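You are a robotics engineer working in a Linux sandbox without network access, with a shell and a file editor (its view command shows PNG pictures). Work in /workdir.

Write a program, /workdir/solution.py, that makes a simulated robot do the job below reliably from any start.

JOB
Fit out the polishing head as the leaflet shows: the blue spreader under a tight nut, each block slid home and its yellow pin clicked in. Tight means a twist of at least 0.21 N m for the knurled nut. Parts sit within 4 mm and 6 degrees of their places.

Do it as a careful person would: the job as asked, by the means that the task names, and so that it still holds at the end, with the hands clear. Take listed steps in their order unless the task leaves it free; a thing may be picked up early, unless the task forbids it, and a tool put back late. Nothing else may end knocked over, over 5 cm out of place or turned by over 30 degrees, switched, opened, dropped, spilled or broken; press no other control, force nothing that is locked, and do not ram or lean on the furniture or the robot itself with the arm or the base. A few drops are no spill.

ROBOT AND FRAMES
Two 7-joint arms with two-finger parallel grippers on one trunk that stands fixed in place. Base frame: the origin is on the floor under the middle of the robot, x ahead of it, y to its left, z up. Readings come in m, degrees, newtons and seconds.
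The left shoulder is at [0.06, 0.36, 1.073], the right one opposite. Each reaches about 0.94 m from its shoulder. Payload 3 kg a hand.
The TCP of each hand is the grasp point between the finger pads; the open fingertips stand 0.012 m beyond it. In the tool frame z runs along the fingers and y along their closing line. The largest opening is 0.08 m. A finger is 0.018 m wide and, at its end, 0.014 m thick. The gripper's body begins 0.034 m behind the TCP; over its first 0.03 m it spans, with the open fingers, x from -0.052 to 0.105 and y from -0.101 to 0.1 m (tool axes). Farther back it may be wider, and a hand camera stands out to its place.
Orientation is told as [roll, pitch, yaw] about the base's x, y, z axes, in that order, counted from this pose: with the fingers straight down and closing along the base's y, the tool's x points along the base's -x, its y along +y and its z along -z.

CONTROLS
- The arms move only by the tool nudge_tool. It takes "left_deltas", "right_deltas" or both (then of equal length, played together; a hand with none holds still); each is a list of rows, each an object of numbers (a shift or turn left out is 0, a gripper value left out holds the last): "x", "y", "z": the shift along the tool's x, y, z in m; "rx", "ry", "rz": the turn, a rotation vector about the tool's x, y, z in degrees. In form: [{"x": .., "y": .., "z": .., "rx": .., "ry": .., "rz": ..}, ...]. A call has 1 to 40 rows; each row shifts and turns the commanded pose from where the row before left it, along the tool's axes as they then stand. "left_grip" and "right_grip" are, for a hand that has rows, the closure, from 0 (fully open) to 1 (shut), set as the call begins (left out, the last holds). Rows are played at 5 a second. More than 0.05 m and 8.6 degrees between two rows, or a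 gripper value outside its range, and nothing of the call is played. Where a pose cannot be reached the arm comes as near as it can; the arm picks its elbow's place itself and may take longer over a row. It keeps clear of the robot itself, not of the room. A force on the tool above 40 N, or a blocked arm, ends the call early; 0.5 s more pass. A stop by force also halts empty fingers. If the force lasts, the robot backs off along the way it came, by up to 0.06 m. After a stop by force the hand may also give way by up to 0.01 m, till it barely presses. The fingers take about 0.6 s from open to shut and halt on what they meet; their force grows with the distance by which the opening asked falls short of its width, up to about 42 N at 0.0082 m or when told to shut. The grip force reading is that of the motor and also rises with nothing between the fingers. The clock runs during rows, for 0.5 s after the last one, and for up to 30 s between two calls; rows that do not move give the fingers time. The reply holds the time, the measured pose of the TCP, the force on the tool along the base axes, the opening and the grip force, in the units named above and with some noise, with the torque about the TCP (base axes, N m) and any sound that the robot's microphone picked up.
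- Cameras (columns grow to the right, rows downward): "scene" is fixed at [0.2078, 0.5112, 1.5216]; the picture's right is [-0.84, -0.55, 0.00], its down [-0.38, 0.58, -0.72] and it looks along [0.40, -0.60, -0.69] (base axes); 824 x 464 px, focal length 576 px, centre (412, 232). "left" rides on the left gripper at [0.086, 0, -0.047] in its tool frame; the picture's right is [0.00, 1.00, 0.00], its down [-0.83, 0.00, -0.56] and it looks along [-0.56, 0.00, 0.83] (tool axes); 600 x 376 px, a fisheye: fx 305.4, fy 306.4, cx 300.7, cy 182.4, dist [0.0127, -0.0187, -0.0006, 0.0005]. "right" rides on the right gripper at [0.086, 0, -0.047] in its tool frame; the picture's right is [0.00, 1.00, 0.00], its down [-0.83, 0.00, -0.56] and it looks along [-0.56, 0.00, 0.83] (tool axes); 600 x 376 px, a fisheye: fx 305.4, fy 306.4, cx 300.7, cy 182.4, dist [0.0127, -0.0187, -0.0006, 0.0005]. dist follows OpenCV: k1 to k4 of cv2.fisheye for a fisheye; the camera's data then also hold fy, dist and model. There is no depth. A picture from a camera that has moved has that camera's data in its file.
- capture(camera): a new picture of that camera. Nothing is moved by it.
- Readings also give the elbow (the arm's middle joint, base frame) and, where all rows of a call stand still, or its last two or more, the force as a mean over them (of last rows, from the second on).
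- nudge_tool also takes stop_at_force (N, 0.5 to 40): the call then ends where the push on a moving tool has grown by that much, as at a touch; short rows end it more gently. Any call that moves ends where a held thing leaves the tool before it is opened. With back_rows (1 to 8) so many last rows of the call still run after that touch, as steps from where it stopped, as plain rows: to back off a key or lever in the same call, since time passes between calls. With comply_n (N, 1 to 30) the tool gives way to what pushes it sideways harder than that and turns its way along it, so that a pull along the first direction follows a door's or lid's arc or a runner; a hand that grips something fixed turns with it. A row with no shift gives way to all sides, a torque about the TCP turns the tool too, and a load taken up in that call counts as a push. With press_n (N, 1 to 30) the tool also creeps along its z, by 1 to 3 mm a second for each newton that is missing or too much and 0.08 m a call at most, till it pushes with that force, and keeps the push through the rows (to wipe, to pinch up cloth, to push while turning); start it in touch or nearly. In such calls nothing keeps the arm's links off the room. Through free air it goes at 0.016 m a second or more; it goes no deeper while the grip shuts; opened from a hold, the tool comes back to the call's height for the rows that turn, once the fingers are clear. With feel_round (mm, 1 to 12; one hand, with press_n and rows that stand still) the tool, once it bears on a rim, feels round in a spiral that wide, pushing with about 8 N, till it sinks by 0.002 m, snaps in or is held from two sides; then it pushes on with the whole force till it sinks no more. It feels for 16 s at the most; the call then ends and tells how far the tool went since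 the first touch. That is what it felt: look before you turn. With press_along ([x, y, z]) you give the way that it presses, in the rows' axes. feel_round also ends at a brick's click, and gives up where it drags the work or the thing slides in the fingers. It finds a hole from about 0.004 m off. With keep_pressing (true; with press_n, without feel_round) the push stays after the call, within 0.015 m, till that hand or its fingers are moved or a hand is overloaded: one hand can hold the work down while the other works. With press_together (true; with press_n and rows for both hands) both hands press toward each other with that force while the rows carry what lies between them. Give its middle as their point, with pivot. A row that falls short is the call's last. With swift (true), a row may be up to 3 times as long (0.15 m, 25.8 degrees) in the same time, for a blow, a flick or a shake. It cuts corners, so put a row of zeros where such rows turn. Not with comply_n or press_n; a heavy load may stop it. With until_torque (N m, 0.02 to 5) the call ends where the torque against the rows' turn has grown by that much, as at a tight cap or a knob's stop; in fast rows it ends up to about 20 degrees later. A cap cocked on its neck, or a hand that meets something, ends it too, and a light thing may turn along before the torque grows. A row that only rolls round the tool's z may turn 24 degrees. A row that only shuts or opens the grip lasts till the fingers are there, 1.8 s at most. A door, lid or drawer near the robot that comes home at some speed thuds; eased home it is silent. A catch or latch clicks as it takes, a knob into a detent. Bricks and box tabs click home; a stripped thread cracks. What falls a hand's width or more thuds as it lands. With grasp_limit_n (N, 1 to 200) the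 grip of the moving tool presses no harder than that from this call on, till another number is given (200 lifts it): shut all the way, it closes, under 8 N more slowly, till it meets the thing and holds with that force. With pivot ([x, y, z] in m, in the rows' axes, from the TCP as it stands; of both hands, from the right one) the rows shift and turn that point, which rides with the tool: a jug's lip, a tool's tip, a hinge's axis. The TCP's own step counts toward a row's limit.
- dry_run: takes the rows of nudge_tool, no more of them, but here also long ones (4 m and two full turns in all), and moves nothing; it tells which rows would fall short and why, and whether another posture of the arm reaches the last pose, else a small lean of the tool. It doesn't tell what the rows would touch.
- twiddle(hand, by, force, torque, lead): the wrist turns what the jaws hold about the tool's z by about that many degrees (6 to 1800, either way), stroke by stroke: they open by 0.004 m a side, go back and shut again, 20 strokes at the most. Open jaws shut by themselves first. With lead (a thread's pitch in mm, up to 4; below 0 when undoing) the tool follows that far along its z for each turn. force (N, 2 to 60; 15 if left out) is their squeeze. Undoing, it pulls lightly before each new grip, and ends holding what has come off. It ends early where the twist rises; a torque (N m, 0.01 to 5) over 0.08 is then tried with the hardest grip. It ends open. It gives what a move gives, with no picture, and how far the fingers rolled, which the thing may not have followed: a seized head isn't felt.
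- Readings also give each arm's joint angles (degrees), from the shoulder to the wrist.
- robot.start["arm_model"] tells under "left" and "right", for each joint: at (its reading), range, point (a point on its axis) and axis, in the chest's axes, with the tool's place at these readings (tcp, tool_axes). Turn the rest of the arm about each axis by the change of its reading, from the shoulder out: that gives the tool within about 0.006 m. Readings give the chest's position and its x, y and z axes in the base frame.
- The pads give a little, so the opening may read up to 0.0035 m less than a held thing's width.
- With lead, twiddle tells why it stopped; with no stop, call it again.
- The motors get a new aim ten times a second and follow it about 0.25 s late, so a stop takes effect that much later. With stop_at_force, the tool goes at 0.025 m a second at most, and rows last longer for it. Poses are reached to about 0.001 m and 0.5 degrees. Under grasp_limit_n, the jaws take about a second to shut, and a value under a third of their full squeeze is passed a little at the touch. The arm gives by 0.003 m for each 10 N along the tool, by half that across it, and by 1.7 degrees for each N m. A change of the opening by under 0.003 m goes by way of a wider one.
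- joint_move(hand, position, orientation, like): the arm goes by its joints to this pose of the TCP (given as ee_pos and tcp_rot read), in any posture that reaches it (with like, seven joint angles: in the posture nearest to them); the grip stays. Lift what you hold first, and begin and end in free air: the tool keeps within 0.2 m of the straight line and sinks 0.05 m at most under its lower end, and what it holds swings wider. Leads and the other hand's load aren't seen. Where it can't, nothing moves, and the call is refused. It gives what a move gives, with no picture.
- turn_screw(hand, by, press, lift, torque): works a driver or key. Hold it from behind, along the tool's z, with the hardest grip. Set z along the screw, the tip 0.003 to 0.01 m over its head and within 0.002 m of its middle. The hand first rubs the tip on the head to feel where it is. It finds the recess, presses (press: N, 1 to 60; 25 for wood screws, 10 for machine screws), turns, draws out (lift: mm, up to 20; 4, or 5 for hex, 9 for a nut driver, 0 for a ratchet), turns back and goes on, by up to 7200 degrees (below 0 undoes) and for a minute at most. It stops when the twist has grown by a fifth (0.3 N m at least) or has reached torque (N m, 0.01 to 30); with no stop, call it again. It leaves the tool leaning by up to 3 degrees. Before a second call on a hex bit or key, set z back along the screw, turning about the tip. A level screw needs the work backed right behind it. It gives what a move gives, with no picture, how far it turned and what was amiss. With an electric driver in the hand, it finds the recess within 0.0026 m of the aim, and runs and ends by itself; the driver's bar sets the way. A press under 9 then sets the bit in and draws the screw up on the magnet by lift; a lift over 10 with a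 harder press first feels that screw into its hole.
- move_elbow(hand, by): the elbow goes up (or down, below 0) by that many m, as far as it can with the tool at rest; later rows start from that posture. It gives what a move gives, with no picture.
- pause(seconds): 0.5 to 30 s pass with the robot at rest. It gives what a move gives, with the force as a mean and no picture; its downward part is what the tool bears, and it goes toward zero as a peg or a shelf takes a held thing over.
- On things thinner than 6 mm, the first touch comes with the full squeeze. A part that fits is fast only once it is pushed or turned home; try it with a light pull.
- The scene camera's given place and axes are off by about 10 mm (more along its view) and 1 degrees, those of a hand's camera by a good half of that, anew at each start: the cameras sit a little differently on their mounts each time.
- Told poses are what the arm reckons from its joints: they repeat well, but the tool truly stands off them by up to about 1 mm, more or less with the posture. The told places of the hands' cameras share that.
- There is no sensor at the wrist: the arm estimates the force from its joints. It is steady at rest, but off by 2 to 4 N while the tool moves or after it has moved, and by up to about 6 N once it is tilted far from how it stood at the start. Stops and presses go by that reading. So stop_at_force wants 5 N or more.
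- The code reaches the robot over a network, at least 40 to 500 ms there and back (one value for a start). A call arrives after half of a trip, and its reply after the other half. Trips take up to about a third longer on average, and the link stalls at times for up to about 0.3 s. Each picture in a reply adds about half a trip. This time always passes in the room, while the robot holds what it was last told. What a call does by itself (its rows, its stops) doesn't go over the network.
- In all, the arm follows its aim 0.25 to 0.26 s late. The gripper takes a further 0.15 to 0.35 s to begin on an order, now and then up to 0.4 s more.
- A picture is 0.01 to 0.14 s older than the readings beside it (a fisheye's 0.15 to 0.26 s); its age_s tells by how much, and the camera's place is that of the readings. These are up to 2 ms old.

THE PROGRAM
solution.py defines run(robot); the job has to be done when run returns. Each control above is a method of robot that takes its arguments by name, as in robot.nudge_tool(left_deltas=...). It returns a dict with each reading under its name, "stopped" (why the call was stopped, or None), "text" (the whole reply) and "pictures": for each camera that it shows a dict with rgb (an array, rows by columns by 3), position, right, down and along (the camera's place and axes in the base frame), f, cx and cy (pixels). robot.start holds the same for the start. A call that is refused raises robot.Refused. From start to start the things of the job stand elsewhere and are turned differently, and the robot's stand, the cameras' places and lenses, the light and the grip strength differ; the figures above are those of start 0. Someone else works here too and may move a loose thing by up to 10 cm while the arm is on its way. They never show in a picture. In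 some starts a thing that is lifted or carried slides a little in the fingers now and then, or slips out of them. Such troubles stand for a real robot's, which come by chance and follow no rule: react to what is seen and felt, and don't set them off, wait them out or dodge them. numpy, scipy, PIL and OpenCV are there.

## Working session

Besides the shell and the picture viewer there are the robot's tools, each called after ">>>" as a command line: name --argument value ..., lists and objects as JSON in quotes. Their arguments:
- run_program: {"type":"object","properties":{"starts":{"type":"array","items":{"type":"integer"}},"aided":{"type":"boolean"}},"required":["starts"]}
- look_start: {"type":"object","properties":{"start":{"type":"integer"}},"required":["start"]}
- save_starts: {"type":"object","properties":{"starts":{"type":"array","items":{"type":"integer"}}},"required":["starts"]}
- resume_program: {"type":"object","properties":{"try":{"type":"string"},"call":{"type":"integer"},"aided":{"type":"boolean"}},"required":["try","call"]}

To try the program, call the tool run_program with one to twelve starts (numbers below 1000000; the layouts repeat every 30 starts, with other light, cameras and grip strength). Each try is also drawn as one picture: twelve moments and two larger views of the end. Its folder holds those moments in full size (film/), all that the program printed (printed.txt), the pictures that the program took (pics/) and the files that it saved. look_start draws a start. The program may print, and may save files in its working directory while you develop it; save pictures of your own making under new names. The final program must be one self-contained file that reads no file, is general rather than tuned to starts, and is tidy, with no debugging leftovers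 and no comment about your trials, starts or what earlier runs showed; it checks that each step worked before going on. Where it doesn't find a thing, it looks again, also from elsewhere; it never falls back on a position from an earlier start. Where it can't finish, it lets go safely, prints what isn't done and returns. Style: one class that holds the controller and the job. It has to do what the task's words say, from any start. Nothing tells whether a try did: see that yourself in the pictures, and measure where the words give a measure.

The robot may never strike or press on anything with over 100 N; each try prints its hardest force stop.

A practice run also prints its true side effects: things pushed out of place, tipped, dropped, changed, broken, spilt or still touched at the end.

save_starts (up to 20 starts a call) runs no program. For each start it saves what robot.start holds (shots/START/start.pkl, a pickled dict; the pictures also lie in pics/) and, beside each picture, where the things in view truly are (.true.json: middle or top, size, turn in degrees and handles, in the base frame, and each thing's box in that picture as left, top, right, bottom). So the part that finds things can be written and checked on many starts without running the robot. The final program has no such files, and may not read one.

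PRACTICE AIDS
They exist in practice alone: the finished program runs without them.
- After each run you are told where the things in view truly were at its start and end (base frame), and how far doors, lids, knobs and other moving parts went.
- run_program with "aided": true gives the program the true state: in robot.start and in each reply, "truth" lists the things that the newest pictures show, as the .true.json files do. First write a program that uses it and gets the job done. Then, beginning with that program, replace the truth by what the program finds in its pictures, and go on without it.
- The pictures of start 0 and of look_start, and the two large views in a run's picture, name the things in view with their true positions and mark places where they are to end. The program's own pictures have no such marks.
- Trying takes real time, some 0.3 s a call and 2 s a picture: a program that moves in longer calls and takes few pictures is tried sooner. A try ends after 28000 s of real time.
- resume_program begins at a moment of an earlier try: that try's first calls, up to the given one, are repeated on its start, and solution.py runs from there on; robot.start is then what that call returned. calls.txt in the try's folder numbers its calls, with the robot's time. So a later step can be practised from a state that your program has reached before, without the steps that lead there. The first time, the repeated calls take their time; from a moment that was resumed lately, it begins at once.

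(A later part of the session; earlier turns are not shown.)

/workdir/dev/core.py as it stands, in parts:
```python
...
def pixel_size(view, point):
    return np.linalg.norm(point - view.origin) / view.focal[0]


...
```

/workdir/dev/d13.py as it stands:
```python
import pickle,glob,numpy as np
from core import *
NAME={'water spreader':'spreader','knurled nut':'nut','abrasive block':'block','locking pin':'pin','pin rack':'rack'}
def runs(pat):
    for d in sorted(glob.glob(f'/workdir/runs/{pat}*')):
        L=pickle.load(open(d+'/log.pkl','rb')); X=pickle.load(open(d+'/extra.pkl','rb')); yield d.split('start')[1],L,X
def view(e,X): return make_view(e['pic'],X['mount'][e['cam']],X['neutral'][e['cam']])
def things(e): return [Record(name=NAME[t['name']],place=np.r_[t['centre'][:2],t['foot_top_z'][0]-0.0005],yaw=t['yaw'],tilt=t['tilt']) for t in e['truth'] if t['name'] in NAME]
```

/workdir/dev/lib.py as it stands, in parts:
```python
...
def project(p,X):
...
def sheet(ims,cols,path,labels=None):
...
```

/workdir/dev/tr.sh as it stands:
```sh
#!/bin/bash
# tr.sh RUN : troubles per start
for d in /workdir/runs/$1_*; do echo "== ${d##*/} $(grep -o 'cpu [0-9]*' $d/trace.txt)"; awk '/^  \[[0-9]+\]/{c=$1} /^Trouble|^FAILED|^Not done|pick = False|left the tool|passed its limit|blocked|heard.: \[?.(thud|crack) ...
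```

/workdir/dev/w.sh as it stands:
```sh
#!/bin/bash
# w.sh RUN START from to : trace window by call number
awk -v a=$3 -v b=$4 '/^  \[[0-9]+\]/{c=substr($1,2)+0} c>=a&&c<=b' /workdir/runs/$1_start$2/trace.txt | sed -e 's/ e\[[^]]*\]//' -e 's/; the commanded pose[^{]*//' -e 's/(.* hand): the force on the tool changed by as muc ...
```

>>> run_program --starts '[60,62,63,66,67,68,70,71,74,78]' --aided true

```text
start 60: the program ran to its end; ended at 115 s after 59 calls; force stops 0; side effects: ph spreader on the floor; picture: runs/015_start60/film.png
truly, at the start (base frame, m): water spreader middle [0.583, 0.011, 0.724], turned 8.0 degrees; abrasive block middle [0.647, -0.314, 0.738], turned -108.0 degrees; abrasive block middle [0.602, -0.1, 0.738], turned 158.0 degrees; abrasive block middle [0.644, 0.259, 0.738], turned -104.0 degrees; abrasive block middle [0.68, 0.07, 0.738], turned -49.0 degrees; knurled nut middle [0.611, 0.17, 0.728], turned -10.0 degrees; locking pin middle [0.555, -0.185, 0.747], turned -98.0 degrees; locking pin middle [0.55, -0.225, 0.747], turned -98.0 degrees; locking pin middle [0.544, -0.264, 0.747], turned -98.0 degrees; locking pin middle [0.538, -0.304, 0.747], turned -98.0 degrees; pin rack middle [0.547, -0.245, 0.731], turned -98.0 degrees; laid stone strip middle [0.803, 0.052, 0.728], turned 44.0 degrees; laid stone strip middle [0.805, 0.157, 0.728], turned 44.0 degrees; laid stone strip middle [0.816, 0.104, 0.728], turned -46.0 degrees; laid stone strip middle [0.827, 0.051, 0.728], turned 44.0 degrees
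truly, at the end (base frame, m): water spreader middle [0.45, -0.637, 0.004], turned 105.0 degrees; abrasive block middle [0.647, -0.314, 0.738], turned -108.0 degrees; abrasive block middle [0.602, -0.1, 0.738], turned 158.0 degrees; abrasive block middle [0.644, 0.259, 0.738], turned -104.0 degrees; abrasive block middle [0.68, 0.07, 0.738], turned -49.0 degrees; knurled nut middle [0.611, 0.17, 0.728], turned -10.0 degrees; locking pin middle [0.555, -0.185, 0.747], turned -98.0 degrees; locking pin middle [0.55, -0.225, 0.747], turned -98.0 degrees; locking pin middle [0.544, -0.264, 0.747], turned -98.0 degrees; locking pin middle [0.538, -0.304, 0.747], turned -98.0 degrees; pin rack middle [0.547, -0.245, 0.731], turned -98.0 degrees
ns)
    ~~~~~~~~~~^^^^^^^^^^^^^^^^^^^^^^^^^
  File "solution.py", line 583, in glide
    raise RuntimeError(f"the {hand} arm was stopped: {self.state['stopped']}")
RuntimeError: the right arm was stopped: stopped in row 3 (right hand): the arm was blocked; the commanded pose is now the measured one

start 62: the program ran to its end; ended at 433 s after 257 calls; force stops 0; side effects: none; picture: runs/015_start62/film.png
truly, at the start (base frame, m): water spreader middle [0.689, 0.108, 0.724], turned -23.0 degrees; abrasive block middle [0.558, 0.091, 0.738], turned 29.0 degrees; abrasive block middle [0.653, 0.353, 0.738], turned -89.0 degrees; abrasive block middle [0.552, 0.332, 0.738], turned 13.0 degrees; abrasive block middle [0.574, 0.219, 0.738], turned -20.0 degrees; knurled nut middle [0.502, 0.169, 0.728], turned -152.0 degrees; locking pin middle [0.494, -0.035, 0.747], turned -64.0 degrees; locking pin middle [0.511, -0.071, 0.747], turned -64.0 degrees; locking pin middle [0.529, -0.107, 0.747],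 turned -64.0 degrees; locking pin middle [0.546, -0.143, 0.747], turned -64.0 degrees; pin rack middle [0.52, -0.089, 0.731], turned -64.0 degrees; laid stone strip middle [0.758, 0.412, 0.728], turned 44.0 degrees; laid stone strip middle [0.755, 0.307, 0.728], turned 44.0 degrees; laid stone strip middle [0.768, 0.359, 0.728], turned -46.0 degrees; laid stone strip middle [0.781, 0.412, 0.728], turned 44.0 degrees; laid stone strip middle [0.779, 0.306, 0.728], turned 44.0 degrees
truly, at the end (base frame, m): water spreader middle [0.687, 0.054, 0.773], turned 14.0 degrees; abrasive block middle [0.82, -0.203, 0.738], turned -69.0 degrees; abrasive block middle [0.653, 0.353, 0.738], turned -89.0 degrees; abrasive block middle [0.552, 0.332, 0.738], turned 13.0 degrees; abrasive block middle [0.74, 0.196, 0.75], turned 148.0 degrees; knurled nut middle [0.659, 0.006, 0.779], turned 26.0 degrees; locking pin middle [0.725, -0.01, 0.775], turned -6.0 degrees; locking pin middle [0.58, -0.02, 0.728], turned 118.0 degrees; locking pin middle [0.642, -0.075, 0.73], turned -50.0 degrees; locking pin middle [0.702, -0.104, 0.782], turned 35.0 degrees; pin rack middle [0.52, -0.089, 0.731], turned -64.0 degrees; leaflet middle [0.946, -0.094, 0.853], turned -91.0 degrees; laid stone strip middle [0.753, 0.202, 0.728], turned 44.0 degrees; laid stone strip middle [0.777, 0.201, 0.728], turned 44.0 degrees; laid stone strip middle [0.801, 0.201, 0.728], turned 44.0 degrees; laid stone strip middle [0.825, 0.2, 0.728], turned 44.0 degrees
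spreader  [-0.004  0.016] -> [([-0.017, 0.046, 0.013], 0, [0.773, 0.782])]
nut  [-0.001 -0.   ] -> [([-0.036, 0.03, 0.015], 90, [0.757, 0.8])]
block  [0.029 0.106] -> [([0.045, 0.22, -0.014], 0, [0.732, 0.768])]
block  [ 0.056 -0.057] -> [([0.125, -0.179, -0.026], 180, [0.72, 0.756])]
pin  [0.046 0.061] -> [([0.03, 0.014, 0.011], 100, [0.762, 0.788])]
pin  [ 0.008 -0.08 ] -> [([0.007, -0.08, 0.018], 0, [0.764, 0.8])]
pin  [-0.087  0.048] -> [([-0.115, 0.004, -0.036], 90, [0.717, 0.739])]
pin  [-0.069 -0.067] -> [([-0.053, -0.051, -0.034], 98, [0.718, 0.742])]

start 63: the program ran to its end; ended at 456 s after 250 calls; force stops 0; side effects: none; picture: runs/015_start63/film.png
truly, at the start (base frame, m): water spreader middle [0.712, -0.1, 0.724], turned 25.0 degrees; abrasive block middle [0.662, -0.18, 0.738], turned -28.0 degrees; abrasive block middle [0.605, -0.042, 0.738], turned 0.0 degrees; abrasive block middle [0.621, 0.074, 0.738], turned 58.0 degrees; abrasive block middle [0.726, 0.143, 0.738], turned 31.0 degrees; knurled nut middle [0.731, 0.052, 0.728], turned 109.0 degrees; locking pin middle [0.647, -0.259, 0.747], turned -97.0 degrees; locking pin middle [0.642, -0.298, 0.747], turned -97.0 degrees; locking pin middle [0.637, -0.338, 0.747], turned -97.0 degrees; locking pin middle [0.632, -0.378, 0.747], turned -97.0 degrees; pin rack middle [0.639, -0.318, 0.731], turned -97.0 degrees
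truly, at the end (base frame, m): water spreader middle [0.712, -0.1, 0.724], turned 25.0 degrees; abrasive block middle [0.755, -0.184, 0.782], turned -45.0 degrees; abrasive block middle [0.836, -0.265, 0.782], turned 135.0 degrees; abrasive block middle [0.836, -0.184, 0.782], turned -135.0 degrees; abrasive block middle [0.754, -0.265, 0.782], turned -135.0 degrees; knurled nut middle [0.731, 0.052, 0.728], turned 109.0 degrees; locking pin middle [0.659, -0.252, 0.76], turned -87.0 degrees; locking pin middle [0.708, -0.189, 0.772], turned 157.0 degrees; locking pin middle [0.699, -0.306, 0.738], turned -67.0 degrees; locking pin middle [0.75, -0.333, 0.738], turned -44.0 degrees; pin rack middle [0.639, -0.318, 0.731], turned -97.0 degrees; leaflet middle [1.065, -0.279, 0.853], turned -86.0 degrees; laid stone strip middle [0.853, 0.002, 0.728], turned 44.0 degrees; laid stone strip middle [0.877, 0.001, 0.728], turned 44.0 degrees; laid stone strip middle [0.901, 0.001, 0.728], turned 44.0 degrees; laid stone strip middle [0.924, 0.0, 0.728], turned 44.0 degrees
pin full [-0.137 -0.029] -> [([-0.137, -0.028, -0.004], 0, [0.742, 0.778])]
pin full [-0.046 -0.108] -> [([-0.046, -0.109, -0.026], 0, [0.72, 0.756])]
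pin full [-0.077  0.05 ] -> [([-0.088, 0.035, 0.008], 90, [0.761, 0.783])]
pin full [-0.096 -0.081] -> [([-0.097, -0.082, -0.026], 0, [0.72, 0.756])]

start 66: the program ran to its end; ended at 365 s after 240 calls; force stops 0; side effects: none; picture: runs/015_start66/film.png
truly, at the start (base frame, m): water spreader middle [0.617, -0.03, 0.724], turned -4.0 degrees; abrasive block middle [0.562, 0.208, 0.738], turned 162.0 degrees; abrasive block middle [0.516, -0.113, 0.738], turned 170.0 degrees; abrasive block middle [0.521, 0.038, 0.738], turned 36.0 degrees; abrasive block middle [0.62, 0.081, 0.738], turned -124.0 degrees; knurled nut middle [0.613, -0.302, 0.728], turned 122.0 degrees; locking pin middle [0.522, -0.208, 0.747], turned -88.0 degrees; locking pin middle [0.523, -0.248, 0.747], turned -88.0 degrees; locking pin middle [0.524, -0.288, 0.747], turned -88.0 degrees; locking pin middle [0.526, -0.328, 0.747], turned -88.0 degrees; pin rack middle [0.524, -0.268, 0.731], turned -88.0 degrees; laid stone strip middle [0.755, 0.157, 0.728], turned 44.0 degrees; laid stone strip middle [0.766, 0.104, 0.728], turned -46.0 degrees; laid stone strip middle [0.779, 0.156, 0.728], turned 44.0 degrees; laid stone strip middle [0.768, 0.209, 0.728], turned -46.0 degrees; laid stone strip middle [0.753, 0.052, 0.728], turned 44.0 degrees
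truly, at the end (base frame, m): water spreader middle [0.617, -0.03, 0.724], turned -4.0 degrees; abrasive block middle [0.654, -0.215, 0.782], turned -135.0 degrees; abrasive block middle [0.655, -0.134, 0.782], turned 135.0 degrees; abrasive block middle [0.735, -0.134, 0.782], turned -135.0 degrees; abrasive block middle [0.736, -0.216, 0.782], turned -45.0 degrees; knurled nut middle [0.613, -0.302, 0.728], turned 122.0 degrees; locking pin middle [0.71, -0.116, 0.783], turned 33.0 degrees; locking pin middle [0.677, -0.243, 0.782], turned -28.0 degrees; locking pin middle [0.61, -0.137, 0.782], turned -154.0 degrees; locking pin middle [0.576, -0.287, 0.738], turned -67.0 degrees; pin rack middle [0.524, -0.267, 0.731], turned -88.0 degrees; leaflet middle [0.98, -0.233, 0.853], turned -88.0 degrees; laid stone strip middle [0.753, 0.052, 0.728], turned 44.0 degrees; laid stone strip middle [0.777, 0.051, 0.728], turned 44.0 degrees; laid stone strip middle [0.801, 0.051, 0.728], turned 44.0 degrees; laid stone strip middle [0.824, 0.05, 0.728], turned 44.0 degrees
pin full [0.023 0.049] -> [([0.016, 0.058, 0.02], 147, [0.763, 0.804])]
pin full [-0.019 -0.069] -> [([-0.017, -0.069, 0.019], 0, [0.764, 0.8])]
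pin full [-0.085  0.036] -> [([-0.084, 0.037, 0.019], 0, [0.764, 0.8])]
pin full [-0.107 -0.1  ] -> [([-0.118, -0.113, -0.025], 0, [0.72, 0.756])]

start 67: the program ran to its end; ended at 428 s after 242 calls; force stops 0; side effects: none; picture: runs/015_start67/film.png
truly, at the start (base frame, m): water spreader middle [0.681, 0.012, 0.724], turned -89.0 degrees; abrasive block middle [0.58, 0.124, 0.738], turned -73.0 degrees; abrasive block middle [0.651, -0.077, 0.738], turned -66.0 degrees; abrasive block middle [0.605, 0.019, 0.738], turned 161.0 degrees; abrasive block middle [0.701, 0.099, 0.738], turned 110.0 degrees; knurled nut middle [0.796, -0.095, 0.728], turned 100.0 degrees; locking pin middle [0.577, -0.237, 0.747], turned -71.0 degrees; locking pin middle [0.59, -0.275, 0.747], turned -71.0 degrees; locking pin middle [0.603, -0.313, 0.747], turned -71.0 degrees; locking pin middle [0.615, -0.35, 0.747], turned -71.0 degrees; pin rack middle [0.596, -0.294, 0.731], turned -71.0 degrees; laid stone strip middle [0.805, 0.107, 0.728], turned 44.0 degrees; laid stone strip middle [0.808, 0.212, 0.728], turned 44.0 degrees; laid stone strip middle [0.818, 0.159, 0.728], turned -46.0 degrees
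truly, at the end (base frame, m): water spreader middle [0.681, 0.012, 0.724], turned -89.0 degrees; abrasive block middle [0.786, -0.265, 0.782], turned -45.0 degrees; abrasive block middle [0.705, -0.184, 0.782], turned 135.0 degrees; abrasive block middle [0.786, -0.185, 0.782], turned 45.0 degrees; abrasive block middle [0.705, -0.266, 0.782], turned -135.0 degrees; knurled nut middle [0.796, -0.095, 0.728], turned 100.0 degrees; locking pin middle [0.616, -0.195, 0.728], turned -167.0 degrees; locking pin middle [0.599, -0.193, 0.738], turned -107.0 degrees; locking pin middle [0.517, -0.372, 0.728], turned 123.0 degrees; locking pin middle [0.78, -0.19, 0.818], turned 133.0 degrees; pin rack middle [0.596, -0.294, 0.731], turned -71.0 degrees; laid stone strip middle [0.803, 0.002, 0.728], turned 44.0 degrees; laid stone strip middle [0.827, 0.001, 0.728], turned 44.0 degrees; laid stone strip middle [0.851, 0.001, 0.728], turned 44.0 degrees; laid stone strip middle [0.816, 0.054, 0.728], turned -46.0 degrees; laid stone strip middle [0.874, 0.0, 0.728], turned 44.0 degrees
pin full [0.066 0.067] -> [([0.035, 0.035, 0.054], 0, [0.8, 0.836])]
pin full [-0.124 -0.086] -> [([-0.123, -0.086, -0.004], 0, [0.742, 0.778])]
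pin full [-0.096  0.028] -> [([-0.14, 0.031, -0.026], 180, [0.72, 0.756])]
pin full [-0.083 -0.057] -> [([-0.129, 0.03, -0.036], 90, [0.717, 0.739]), ([-0.146, 0.032, -0.026], 180, [0.72, 0.756]), ([-0.228, -0.147, -0.036], 90, [0.717, 0.739])]

start 68: the program ran to its end; ended at 218 s after 117 calls; force stops 0; side effects: none; picture: runs/015_start68/film.png
truly, at the start (base frame, m): water spreader middle [0.641, 0.005, 0.724], turned 36.0 degrees; abrasive block middle [0.546, -0.041, 0.738], turned 60.0 degrees; abrasive block middle [0.591, 0.134, 0.738], turned 32.0 degrees; abrasive block middle [0.503, 0.059, 0.738], turned 84.0 degrees; abrasive block middle [0.517, 0.24, 0.738], turned 36.0 degrees; knurled nut middle [0.676, 0.087, 0.728], turned 178.0 degrees; locking pin middle [0.532, -0.15, 0.747], turned -80.0 degrees; locking pin middle [0.539, -0.19, 0.747], turned -80.0 degrees; locking pin middle [0.545, -0.229, 0.747], turned -80.0 degrees; locking pin middle [0.552, -0.269, 0.747], turned -80.0 degrees; pin rack middle [0.542, -0.209, 0.731], turned -80.0 degrees; laid stone strip middle [0.755, 0.207, 0.728], turned 44.0 degrees; laid stone strip middle [0.766, 0.154, 0.728], turned -46.0 degrees; laid stone strip middle [0.779, 0.206, 0.728], turned 44.0 degrees; laid stone strip middle [0.753, 0.102, 0.728], turned 44.0 degrees; laid stone strip middle [0.768, 0.259, 0.728], turned -46.0 degrees
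truly, at the end (base frame, m): water spreader middle [0.641, 0.005, 0.724], turned 36.0 degrees; abrasive block middle [0.654, -0.085, 0.782], turned -45.0 degrees; abrasive block middle [0.735, -0.084, 0.782], turned -135.0 degrees; abrasive block middle [0.545, 0.135, 0.738], turned 87.0 degrees; abrasive block middle [0.735, -0.166, 0.782], turned 135.0 degrees; knurled nut middle [0.676, 0.087, 0.728], turned 178.0 degrees; locking pin middle [0.532, -0.15, 0.747], turned -80.0 degrees; locking pin middle [0.539, -0.19, 0.747], turned -80.0 degrees; locking pin middle [0.545, -0.229, 0.747], turned -80.0 degrees; locking pin middle [0.552, -0.269, 0.747], turned -80.0 degrees; laid stone strip middle [0.753, 0.102, 0.728], turned 44.0 degrees; pin rack middle [0.542, -0.209, 0.731], turned -80.0 degrees; laid stone strip middle [0.777, 0.101, 0.728], turned 44.0 degrees; laid stone strip middle [0.766, 0.154, 0.728], turned -46.0 degrees; laid stone strip middle [0.755, 0.207, 0.728], turned 44.0 degrees; laid stone strip middle [0.801, 0.101, 0.728], turned 44.0 degrees
ame == 'block': f.fit(seat); continue
                                      ~~~~~^^^^^^
  File "solution.py", line 1150, in fit
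    plan = self.plan_for(seat)
  File "solution.py", line 891, in plan_for
    raise RuntimeError(f"no loose {seat.name} was found")
RuntimeError: no loose block was found

start 70: the program ran to its end; ended at 335 s after 222 calls; force stops 0; side effects: none; picture: runs/015_start70/film.png
truly, at the start (base frame, m): water spreader middle [0.596, 0.11, 0.724], turned 56.0 degrees; abrasive block middle [0.46, 0.023, 0.738], turned -52.0 degrees; abrasive block middle [0.446, 0.118, 0.738], turned 40.0 degrees; abrasive block middle [0.536, 0.193, 0.738], turned 99.0 degrees; abrasive block middle [0.611, 0.195, 0.738], turned -68.0 degrees; knurled nut middle [0.52, 0.302, 0.728], turned -63.0 degrees; locking pin middle [0.48, -0.068, 0.747], turned -85.0 degrees; locking pin middle [0.483, -0.107, 0.747], turned -85.0 degrees; locking pin middle [0.486, -0.147, 0.747], turned -85.0 degrees; locking pin middle [0.489, -0.187, 0.747], turned -85.0 degrees; laid stone strip middle [0.708, 0.362, 0.728], turned 44.0 degrees; laid stone strip middle [0.705, 0.257, 0.728], turned 44.0 degrees; laid stone strip middle [0.718, 0.309, 0.728], turned -46.0 degrees; pin rack middle [0.485, -0.127, 0.731], turned -85.0 degrees; laid stone strip middle [0.731, 0.362, 0.728], turned 44.0 degrees; laid stone strip middle [0.729, 0.256, 0.728], turned 44.0 degrees
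truly, at the end (base frame, m): water spreader middle [0.628, -0.091, 0.781], turned -27.0 degrees; abrasive block middle [0.669, 0.138, 0.748], turned 66.0 degrees; abrasive block middle [0.684, -0.114, 0.791], turned 125.0 degrees; abrasive block middle [0.536, 0.193, 0.738], turned 99.0 degrees; abrasive block middle [0.611, 0.195, 0.738], turned -68.0 degrees; knurled nut middle [0.52, 0.302, 0.728], turned -63.0 degrees; locking pin middle [0.516, -0.057, 0.738], turned -109.0 degrees; locking pin middle [0.527, -0.128, 0.728], turned -71.0 degrees; locking pin middle [0.543, -0.06, 0.782], turned -126.0 degrees; locking pin middle [0.53, -0.171, 0.728], turned -86.0 degrees; pin rack middle [0.484, -0.127, 0.731], turned -85.0 degrees; laid stone strip middle [0.703, 0.152, 0.728], turned 44.0 degrees; laid stone strip middle [0.727, 0.151, 0.728], turned 44.0 degrees; laid stone strip middle [0.751, 0.151, 0.728], turned 44.0 degrees; laid stone strip middle [0.774, 0.15, 0.728], turned 44.0 degrees; leaflet middle [0.954, -0.134, 0.853], turned -91.0 degrees
spreader  [0. 0.] -> [([-0.016, -0.016, 0.017], 150, [0.765, 0.797])]
block  [-0.016  0.079] -> [([0.025, 0.213, -0.016], 112, [0.72, 0.776])]
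block  [ 0.069 -0.069] -> [([0.04, -0.039, 0.027], 0, [0.773, 0.809])]
pin  [-0.128  0.018] -> [([-0.128, 0.018, -0.026], 0, [0.72, 0.756])]
pin  [-0.105 -0.041] -> [([-0.117, -0.053, -0.036], 90, [0.718, 0.738])]
pin  [-0.085  0.04 ] -> [([-0.101, 0.015, 0.018], 0, [0.764, 0.8])]
pin  [-0.127 -0.097] -> [([-0.114, -0.096, -0.036], 90, [0.718, 0.738])]

start 71: the program ran to its end; ended at 502 s after 246 calls; force stops 0; side effects: none; picture: runs/015_start71/film.png
truly, at the start (base frame, m): water spreader middle [0.739, 0.176, 0.724], turned 39.0 degrees; abrasive block middle [0.658, -0.053, 0.738], turned 20.0 degrees; abrasive block middle [0.745, -0.016, 0.738], turned 168.0 degrees; abrasive block middle [0.74, 0.083, 0.738], turned 141.0 degrees; abrasive block middle [0.619, 0.126, 0.738], turned 153.0 degrees; knurled nut middle [0.693, -0.288, 0.728], turned -29.0 degrees; locking pin middle [0.583, -0.192, 0.747], turned -82.0 degrees; locking pin middle [0.588, -0.232, 0.747], turned -82.0 degrees; locking pin middle [0.594, -0.271, 0.747], turned -82.0 degrees; locking pin middle [0.599, -0.311, 0.747], turned -82.0 degrees; pin rack middle [0.591, -0.251, 0.731], turned -82.0 degrees
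truly, at the end (base frame, m): water spreader middle [0.758, -0.121, 0.775], turned -49.0 degrees; abrasive block middle [0.864, -0.102, 0.782], turned -144.0 degrees; abrasive block middle [0.745, -0.016, 0.738], turned 168.0 degrees; abrasive block middle [0.74, 0.083, 0.738], turned 141.0 degrees; abrasive block middle [0.822, -0.136, 0.791], turned 100.0 degrees; knurled nut middle [0.777, -0.196, 0.777], turned 114.0 degrees; locking pin middle [0.668, -0.15, 0.728], turned -32.0 degrees; locking pin middle [0.734, -0.236, 0.782], turned -16.0 degrees; locking pin middle [0.703, -0.254, 0.728], turned -34.0 degrees; locking pin middle [0.705, -0.143, 0.782], turned -77.0 degrees; pin rack middle [0.591, -0.251, 0.731], turned -82.0 degrees; laid stone strip middle [0.853, 0.052, 0.728], turned 44.0 degrees; laid stone strip middle [0.877, 0.051, 0.728], turned 44.0 degrees; laid stone strip middle [0.901, 0.051, 0.728], turned 44.0 degrees; laid stone strip middle [0.924, 0.05, 0.728], turned 44.0 degrees; laid stone strip middle [0.948, 0.05, 0.728], turned 44.0 degrees
spreader  [0. 0.] -> [([-0.007, 0.044, 0.014], 0, [0.773, 0.782])]
nut  [-0. -0.] -> [([-0.018, -0.022, 0.014], 0, [0.769, 0.785])]
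block  [0.069 0.07 ] -> [([0.066, 0.07, 0.019], 0, [0.764, 0.8])]
block  [0.015 0.012] -> [([0.027, 0.038, 0.028], 0, [0.773, 0.809])]
pin  [-0.069  0.025] -> [([-0.127, 0.024, -0.035], 90, [0.719, 0.737])]
pin  [-0.004 -0.064] -> [([-0.061, -0.062, 0.019], 0, [0.764, 0.8])]
pin  [-0.072  0.058] -> [([-0.09, 0.031, 0.019], 0, [0.764, 0.8])]
pin  [-0.089 -0.071] -> [([-0.092, -0.08, -0.035], 90, [0.717, 0.739])]

start 74: the program ran to its end; ended at 479 s after 248 calls; force stops 0; side effects: none; picture: runs/015_start74/film.png
truly, at the start (base frame, m): water spreader middle [0.696, -0.268, 0.724], turned -32.0 degrees; abrasive block middle [0.541, 0.024, 0.738], turned -116.0 degrees; abrasive block middle [0.603, 0.27, 0.738], turned -175.0 degrees; abrasive block middle [0.523, 0.166, 0.738], turned 19.0 degrees; abrasive block middle [0.658, 0.189, 0.738], turned 39.0 degrees; knurled nut middle [0.644, 0.056, 0.728], turned 178.0 degrees; locking pin middle [0.501, -0.143, 0.747], turned -98.0 degrees; locking pin middle [0.495, -0.183, 0.747], turned -98.0 degrees; locking pin middle [0.49, -0.223, 0.747], turned -98.0 degrees; locking pin middle [0.484, -0.262, 0.747], turned -98.0 degrees; pin rack middle [0.492, -0.203, 0.731], turned -98.0 degrees; laid stone strip middle [0.755, 0.207, 0.728], turned 44.0 degrees; laid stone strip middle [0.768, 0.259, 0.728], turned -46.0 degrees; laid stone strip middle [0.758, 0.312, 0.728], turned 44.0 degrees; laid stone strip middle [0.779, 0.206, 0.728], turned 44.0 degrees; laid stone strip middle [0.766, 0.154, 0.728], turned -46.0 degrees
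truly, at the end (base frame, m): water spreader middle [0.696, -0.166, 0.777], turned 91.0 degrees; abrasive block middle [0.706, -0.036, 0.798], turned 4.0 degrees; abrasive block middle [0.603, 0.27, 0.738], turned -175.0 degrees; abrasive block middle [0.523, 0.166, 0.738], turned 19.0 degrees; abrasive block middle [0.741, -0.084, 0.787], turned 31.0 degrees; knurled nut middle [0.71, -0.03, 0.772], turned -6.0 degrees; locking pin middle [0.616, -0.107, 0.782], turned -153.0 degrees; locking pin middle [0.638, -0.187, 0.782], turned -54.0 degrees; locking pin middle [0.545, -0.158, 0.738], turned -122.0 degrees; locking pin middle [0.485, -0.235, 0.75], turned -143.0 degrees; pin rack middle [0.492, -0.203, 0.731], turned -98.0 degrees; laid stone strip middle [0.753, 0.102, 0.728], turned 44.0 degrees
spreader  [-0.  0.] -> [([0.001, -0.04, 0.013], 180, [0.773, 0.782])]
nut  [-0.017  0.063] -> [([0.015, 0.096, 0.008], 180, [0.764, 0.78])]
block  [0.012 0.09 ] -> [([0.011, 0.09, 0.034], 0, [0.78, 0.816])]
block  [ 0.06  -0.037] -> [([0.046, 0.042, 0.023], 15, [0.764, 0.811])]
pin  [-0.034  0.034] -> [([-0.079, 0.019, 0.018], 0, [0.764, 0.8])]
pin  [-0.056 -0.062] -> [([-0.057, -0.061, 0.018], 0, [0.764, 0.8])]
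pin  [-0.151 -0.034] -> [([-0.15, -0.032, -0.026], 0, [0.72, 0.756])]
pin  [-0.195 -0.129] -> [([-0.21, -0.109, -0.014], 90, [0.739, 0.761])]

start 78: the program ran to its end; ended at 382 s after 252 calls; force stops 0; side effects: none; picture: runs/015_start78/film.png
truly, at the start (base frame, m): water spreader middle [0.586, 0.124, 0.724], turned 72.0 degrees; abrasive block middle [0.581, 0.039, 0.738], turned 25.0 degrees; abrasive block middle [0.493, 0.143, 0.738], turned 115.0 degrees; abrasive block middle [0.618, 0.204, 0.738], turned 127.0 degrees; abrasive block middle [0.584, 0.329, 0.738], turned 112.0 degrees; knurled nut middle [0.739, 0.072, 0.728], turned -6.0 degrees; locking pin middle [0.56, -0.086, 0.747], turned -97.0 degrees; locking pin middle [0.555, -0.125, 0.747], turned -97.0 degrees; locking pin middle [0.55, -0.165, 0.747], turned -97.0 degrees; locking pin middle [0.545, -0.205, 0.747], turned -97.0 degrees; pin rack middle [0.553, -0.145, 0.731], turned -97.0 degrees; laid stone strip middle [0.758, 0.362, 0.728], turned 44.0 degrees; laid stone strip middle [0.755, 0.257, 0.728], turned 44.0 degrees; laid stone strip middle [0.768, 0.309, 0.728], turned -46.0 degrees; laid stone strip middle [0.771, 0.414, 0.728], turned -46.0 degrees; laid stone strip middle [0.781, 0.362, 0.728], turned 44.0 degrees
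truly, at the end (base frame, m): water spreader middle [0.586, 0.124, 0.724], turned 72.0 degrees; abrasive block middle [0.735, -0.034, 0.782], turned -135.0 degrees; abrasive block middle [0.736, -0.115, 0.782], turned 135.0 degrees; abrasive block middle [0.655, -0.034, 0.782], turned 135.0 degrees; abrasive block middle [0.654, -0.116, 0.782], turned -135.0 degrees; knurled nut middle [0.739, 0.072, 0.728], turned -6.0 degrees; locking pin middle [0.895, 0.09, 0.728], turned 21.0 degrees; locking pin middle [0.866, -0.197, 0.728], turned 154.0 degrees; locking pin middle [0.593, -0.08, 0.782], turned -137.0 degrees; locking pin middle [0.471, -0.24, 0.728], turned 77.0 degrees; pin rack middle [0.553, -0.145, 0.731], turned -97.0 degrees
pin full [0.051 0.06 ] -> [([0.2, 0.164, -0.035], 90, [0.72, 0.736])]
pin full [ 0.047 -0.066] -> [([0.171, -0.123, -0.035], 90, [0.718, 0.738])]
pin full [-0.103 -0.006] -> [([-0.102, -0.006, 0.019], 0, [0.764, 0.8])]
pin full [-0.125 -0.111] -> [([-0.224, -0.166, -0.035], 90, [0.717, 0.739])]
```

```bash
cd /workdir/dev; ./w.sh 015 60 36 60 250; ./tr.sh 015 | grep -v "^==" | cut -c1-150 | head -20
```

```text
  [36] pic#10 left
  [37] l {7} t74.3 [0.6607 -0.1094 0.9189] [-0.2 8.3 152.2] F[-0.5 -0.6 0.7] Tz0.11 w0.08 q[4 57 52 76 -51 61 -146]  
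  [38] joint l {} t78.8 [0.3598 0.62 1.0527] [0.0 -0.1 40.9] F[-0.3 -1.3 1.4] Tz0.14 w0.08 q[-40 -25 -1 147 0 58 0]  
  [39] r {15 grip: 0.275} t82.7 [0.5838 0.0112 0.7816] [0.2 0.1 53.3] F[-2.3 1.4 0.7] Tz0.14 w0.058 q[23 42 13 104 -14 36 -9]  
  [40] pause r {seconds: 0.5} t84.1 [0.5839 0.0111 0.7819] [0.2 0.1 53.3] F[-2.0 1.7 0.9] Tz0.03 w0.058 q[23 42 13 104 -14 36 -9]  
  [41] pic#11 right
  [42] r {2} t86.1 [0.5834 0.0109 0.7677] [-0.3 -0.1 52.9] F[-2.0 1.1 1.2] Tz0.04 w0.058 q[24 43 12 104 -15 34 -8]  
  [43] r {8 stop_at_force: 7.0} t88.5 [0.5837 0.0109 0.7346] [-0.3 0.0 52.9] F[-0.8 1.2 2.8] Tz0.2 w0.058 q[24 48 11 102 -16 32 -7]  
  [44] pause r {seconds: 0.5} t89.9 [0.5838 0.0108 0.7347] [-0.3 0.0 52.9] F[-0.9 1.0 2.8] Tz0.21 w0.058 q[24 48 11 102 -16 32 -7]  
  [45] pic#12 right
  [46] r {2} t91.8 [0.5833 0.0112 0.7335] [0.2 0.1 53.0] F[-2.4 0.6 2.2] Tz0.1 w0.058 q[24 48 11 102 -16 32 -8]  
  [47] r {2 grip: 1.0} t94.0 [0.5836 0.0108 0.7334] [0.2 0.1 52.9] F[-2.2 0.0 1.8] Tz-0.02 w0.0441 q[24 48 11 102 -16 32 -8]  
  [48] pause r {seconds: 0.5} t95.3 [0.5837 0.0108 0.7334] [0.2 0.1 52.9] F[-2.2 -0.1 1.7] Tz-0.01 w0.0441 q[24 48 11 102 -16 32 -8]  
  [49] pic#13 right
  [50] r {7} t98.2 [0.5832 0.0115 0.7564] [0.2 0.1 52.9] F[-0.3 -0.2 1.9] Tz0.01 w0.0441 q[24 45 12 103 -15 34 -8]  
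  [51] r {10} t101.0 [0.734 -0.1626 0.8515] [-0.1 -0.1 45.5] F[-1.5 0.4 -0.3] Tz-0.02 w0.0441 q[8 42 10 90 -9 48 -24]  
  [52] r {3 grip: 0.3} t102.5 [0.7365 -0.1655 0.8512] [-0.1 -0.1 45.5] F[-1.5 0.5 0.1] Tz0.1 w0.0561 q[8 43 10 89 -9 49 -24]  
  [53] r {8 grip: 0.0} t105.0 [0.7155 -0.1712 0.9552] [-0.1 20.1 16.2] F[0.0 1.1 1.2] Tz0.15 w0.08 q[13 45 5 65 -4 90 2]  {'heard': 'thud thud'}
  [54] pause r {seconds: 0.5} t106.3 [0.7154 -0.1713 0.9552] [-0.1 20.2 16.3] F[-0.2 0.7 0.4] Tz0.13 w0.08 q[13 45 5 65 -4 90 2]  
  [55] pic#14 right
  [56] r {19 grip: 0.0} t111.5 [0.4454 -0.6309 0.8664] [-0.1 5.0 -85.5] F[-2.1 0.1 -0.2] Tz0.0 w0.08 q[-13 10 -22 140 14 34 39]  
  [57] pause r {seconds: 0.5} t112.9 [0.4457 -0.6307 0.8662] [-0.1 5.0 -85.4] F[-2.0 0.0 0.3] Tz0.15 w0.08 q[-13 10 -22 140 14 34 39]  
  [58] pic#15 right
  [59] r {14 grip: 0.0} t114.8 [0.45 -0.6317 0.8656] [0.0 6.4 -81.1] F[-2.2 1.9 0.2] Tz0.18 w0.08 q[-14 11 -21 139 15 36 34] STOP:row 3 (right hand): the arm was blocked{'the right wrist leant on something up to 15 N': ''}
Traceback (most recent call last):
  File "solution.py" line 1255 in run
    f.look_at(hand np.r_[c[:2] + rng.normal(0 0.005 2) max(c[2] f.bench + 0.02)] *stand)
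    ~~~~~~~~~^^^^^^^^^^^^^^^^^^^^^^^^^^^^^^^^^^^^^^^^^^^^^^^^^^^^^^^^^^^^^^^^^^^^^^^^^^^^^^^^^
  File "solution.py" line 667 in look_at
    self.travel(hand tcp yaw lean opening=0.08)
    ~~~~~~~~~~~^^^^^^^^^^^^^^^^^^^^^^^^^^^^^^^^^^^^
  File "solution.py" line 621 in travel
    self.glide(hand *poses **options)
    ~~~~~~~~~~^^^^^^^^^^^^^^^^^^^^^^^^^
  File "solution.py" line 583 in glide
    raise RuntimeError(f"the {hand} arm was stopped: {self.state['stopped']}")
RuntimeError: the right arm was stopped: row 3 (right hand): the arm was blocked
    [53]   [53] nudge r {deltas: 8, grip: 0.0} t105.0 [0.7155, -0.1712, 0.9552] [-0.1, 20.1, 16.2] F[0.0, 1.1, 1.2] Tz0.15 w0.08 
    [59] STOP:stopped in row 3 (right hand): the arm was blocked; the commanded pose is now the measured one {'the right wrist le
    [184]   [184] nudge r {deltas: 3, grip: 0.675} t341.0 [0.7499, -0.3327, 0.8517] [0.1, 14.9, 83.7] F[-0.8, 1.8, 1.2] Tz0.27 w0.
    [238]   [238] nudge r {deltas: 3, grip: 0.675} t435.1 [0.6995, -0.3056, 0.852] [-0.3, -0.2, 30.6] F[-0.9, 0.1, -0.1] Tz0.34 w0
    [228]   [228] nudge r {deltas: 4, grip: 0.675} t347.9 [0.587, -0.2736, 0.8511] [-0.1, 0.0, 27.5] F[2.4, -0.8, -1.6] Tz0.0 w0.0
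    [131]   [131] nudge r {deltas: 3, grip: 0.675} t204.5 [0.5159, -0.0565, 0.8521] [0.0, 0.2, 18.2] F[-0.2, -1.5, -0.2] Tz-0.08 w
    [158]   [158] nudge r {deltas: 3, grip: 0.675} t242.1 [0.5398, -0.1157, 0.8521] [0.2, 0.1, 58.9] F[-0.8, -2.4, -2.0] Tz-0.07 w
    [156]   [156] nudge r {deltas: 7, grip: 0.675} t328.4 [0.7264, -0.1491, 0.852] [-0.3, 19.9, 124.7] F[0.6, -2.5, -0.7] Tz0.15 w
    [234]   [234] nudge r {deltas: 4, grip: 0.675} t478.9 [0.7062, -0.2454, 0.8514] [0.1, 0.1, 22.5] F[1.6, -1.8, -1.9] Tz0.19 w0.
    [210]   [210] nudge r {deltas: 3, grip: 0.675} t409.7 [0.5444, -0.1596, 0.8522] [0.1, 5.3, 8.5] F[0.3, -0.3, 0.6] Tz0.15 w0.02
```

View /workdir/runs/015_start60/film.png

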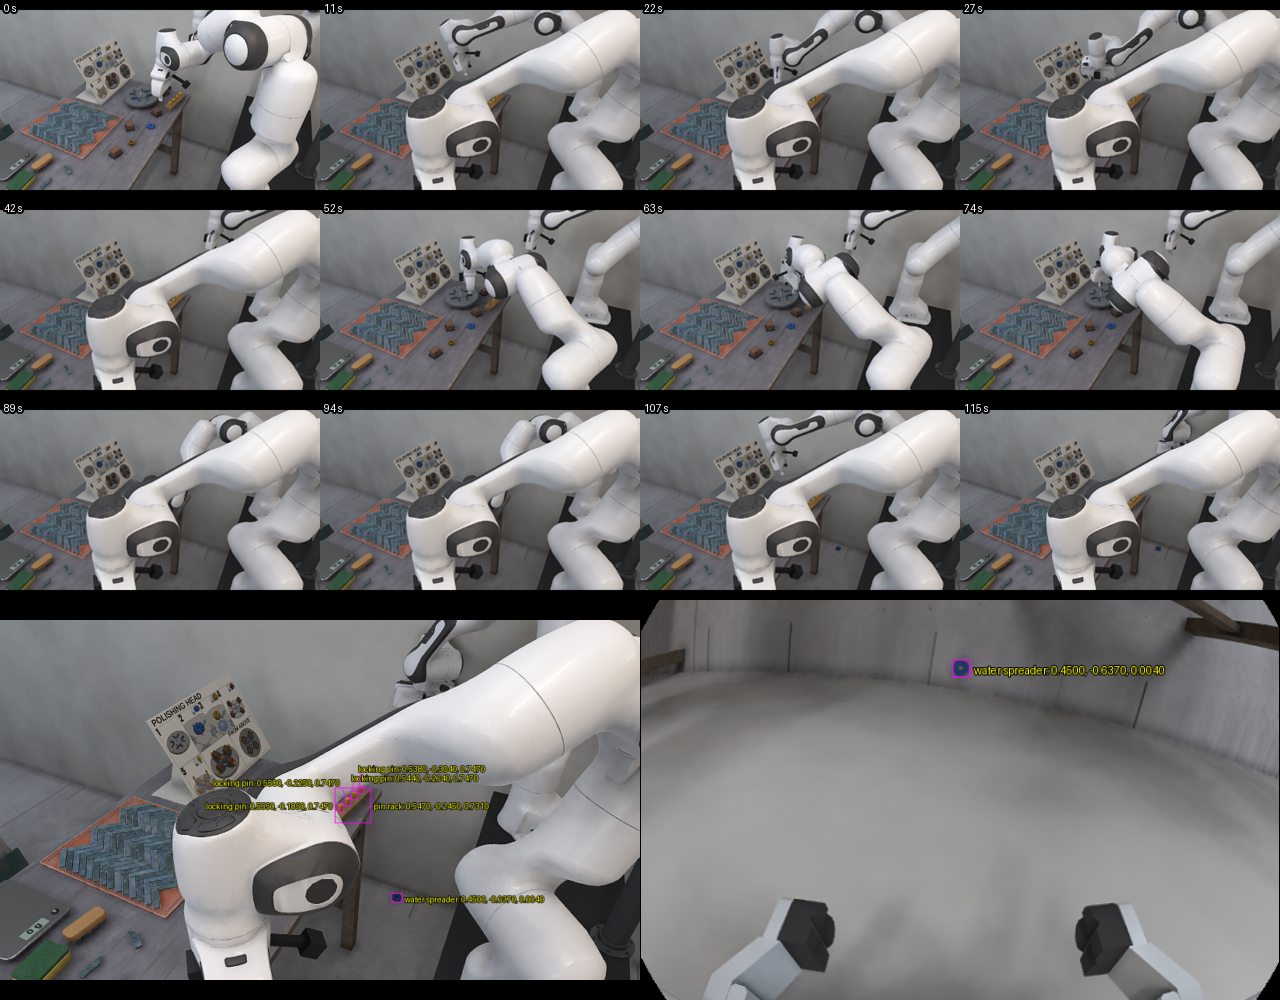

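```bash
cd /workdir/dev; cat > d15.py <<'EOF'
from d13 import *
import lib
def cases():
    for st,L,X in runs('015'):
        for k,d in enumerate(X['drops']):
            if len(d['pics'])==4 and len(d['truth'])==1:
                t=d['truth'][0]
                last=[u for u in L[d['pics'][-1]]['truth'] if u['name']==t['name']]
                if last: t=min(last,key=lambda u:np.linalg.norm(np.array(u['centre'])-t['centre']))
                yield f'{st}.{k}',d,t,L,X
if __name__=='__main__':
    ims,labs=[],[]
    for name,d,t,L,X in cases():
        if t['tilt']==0 and d['name']=='pin' and len(ims)%3: continue
        row=[]
        for i in d['pics'][1:3]:
            v=view(L[i],X); u=project(v,t['centre']).round().astype(int); h=int(0.03/pixel_size(v,np.array(t['centre'])))+(15 if d['name']=='block' else 0)
            p=np.pad(v.rgb,((200,200),(200,200),(0,0)))[u[1]+200-h:u[1]+200+h,u[0]+200-h:u[0]+200+h]
            row.append(cv2.resize(p,(130,130),interpolation=cv2.INTER_CUBIC))
        ims.append(np.hstack(row)); labs.append(f"{name} t{t['tilt']}")
    lib.sheet(ims,5,'/workdir/v/a.png',labs)
EOF
python d15.py
```

```text
(no output)
```

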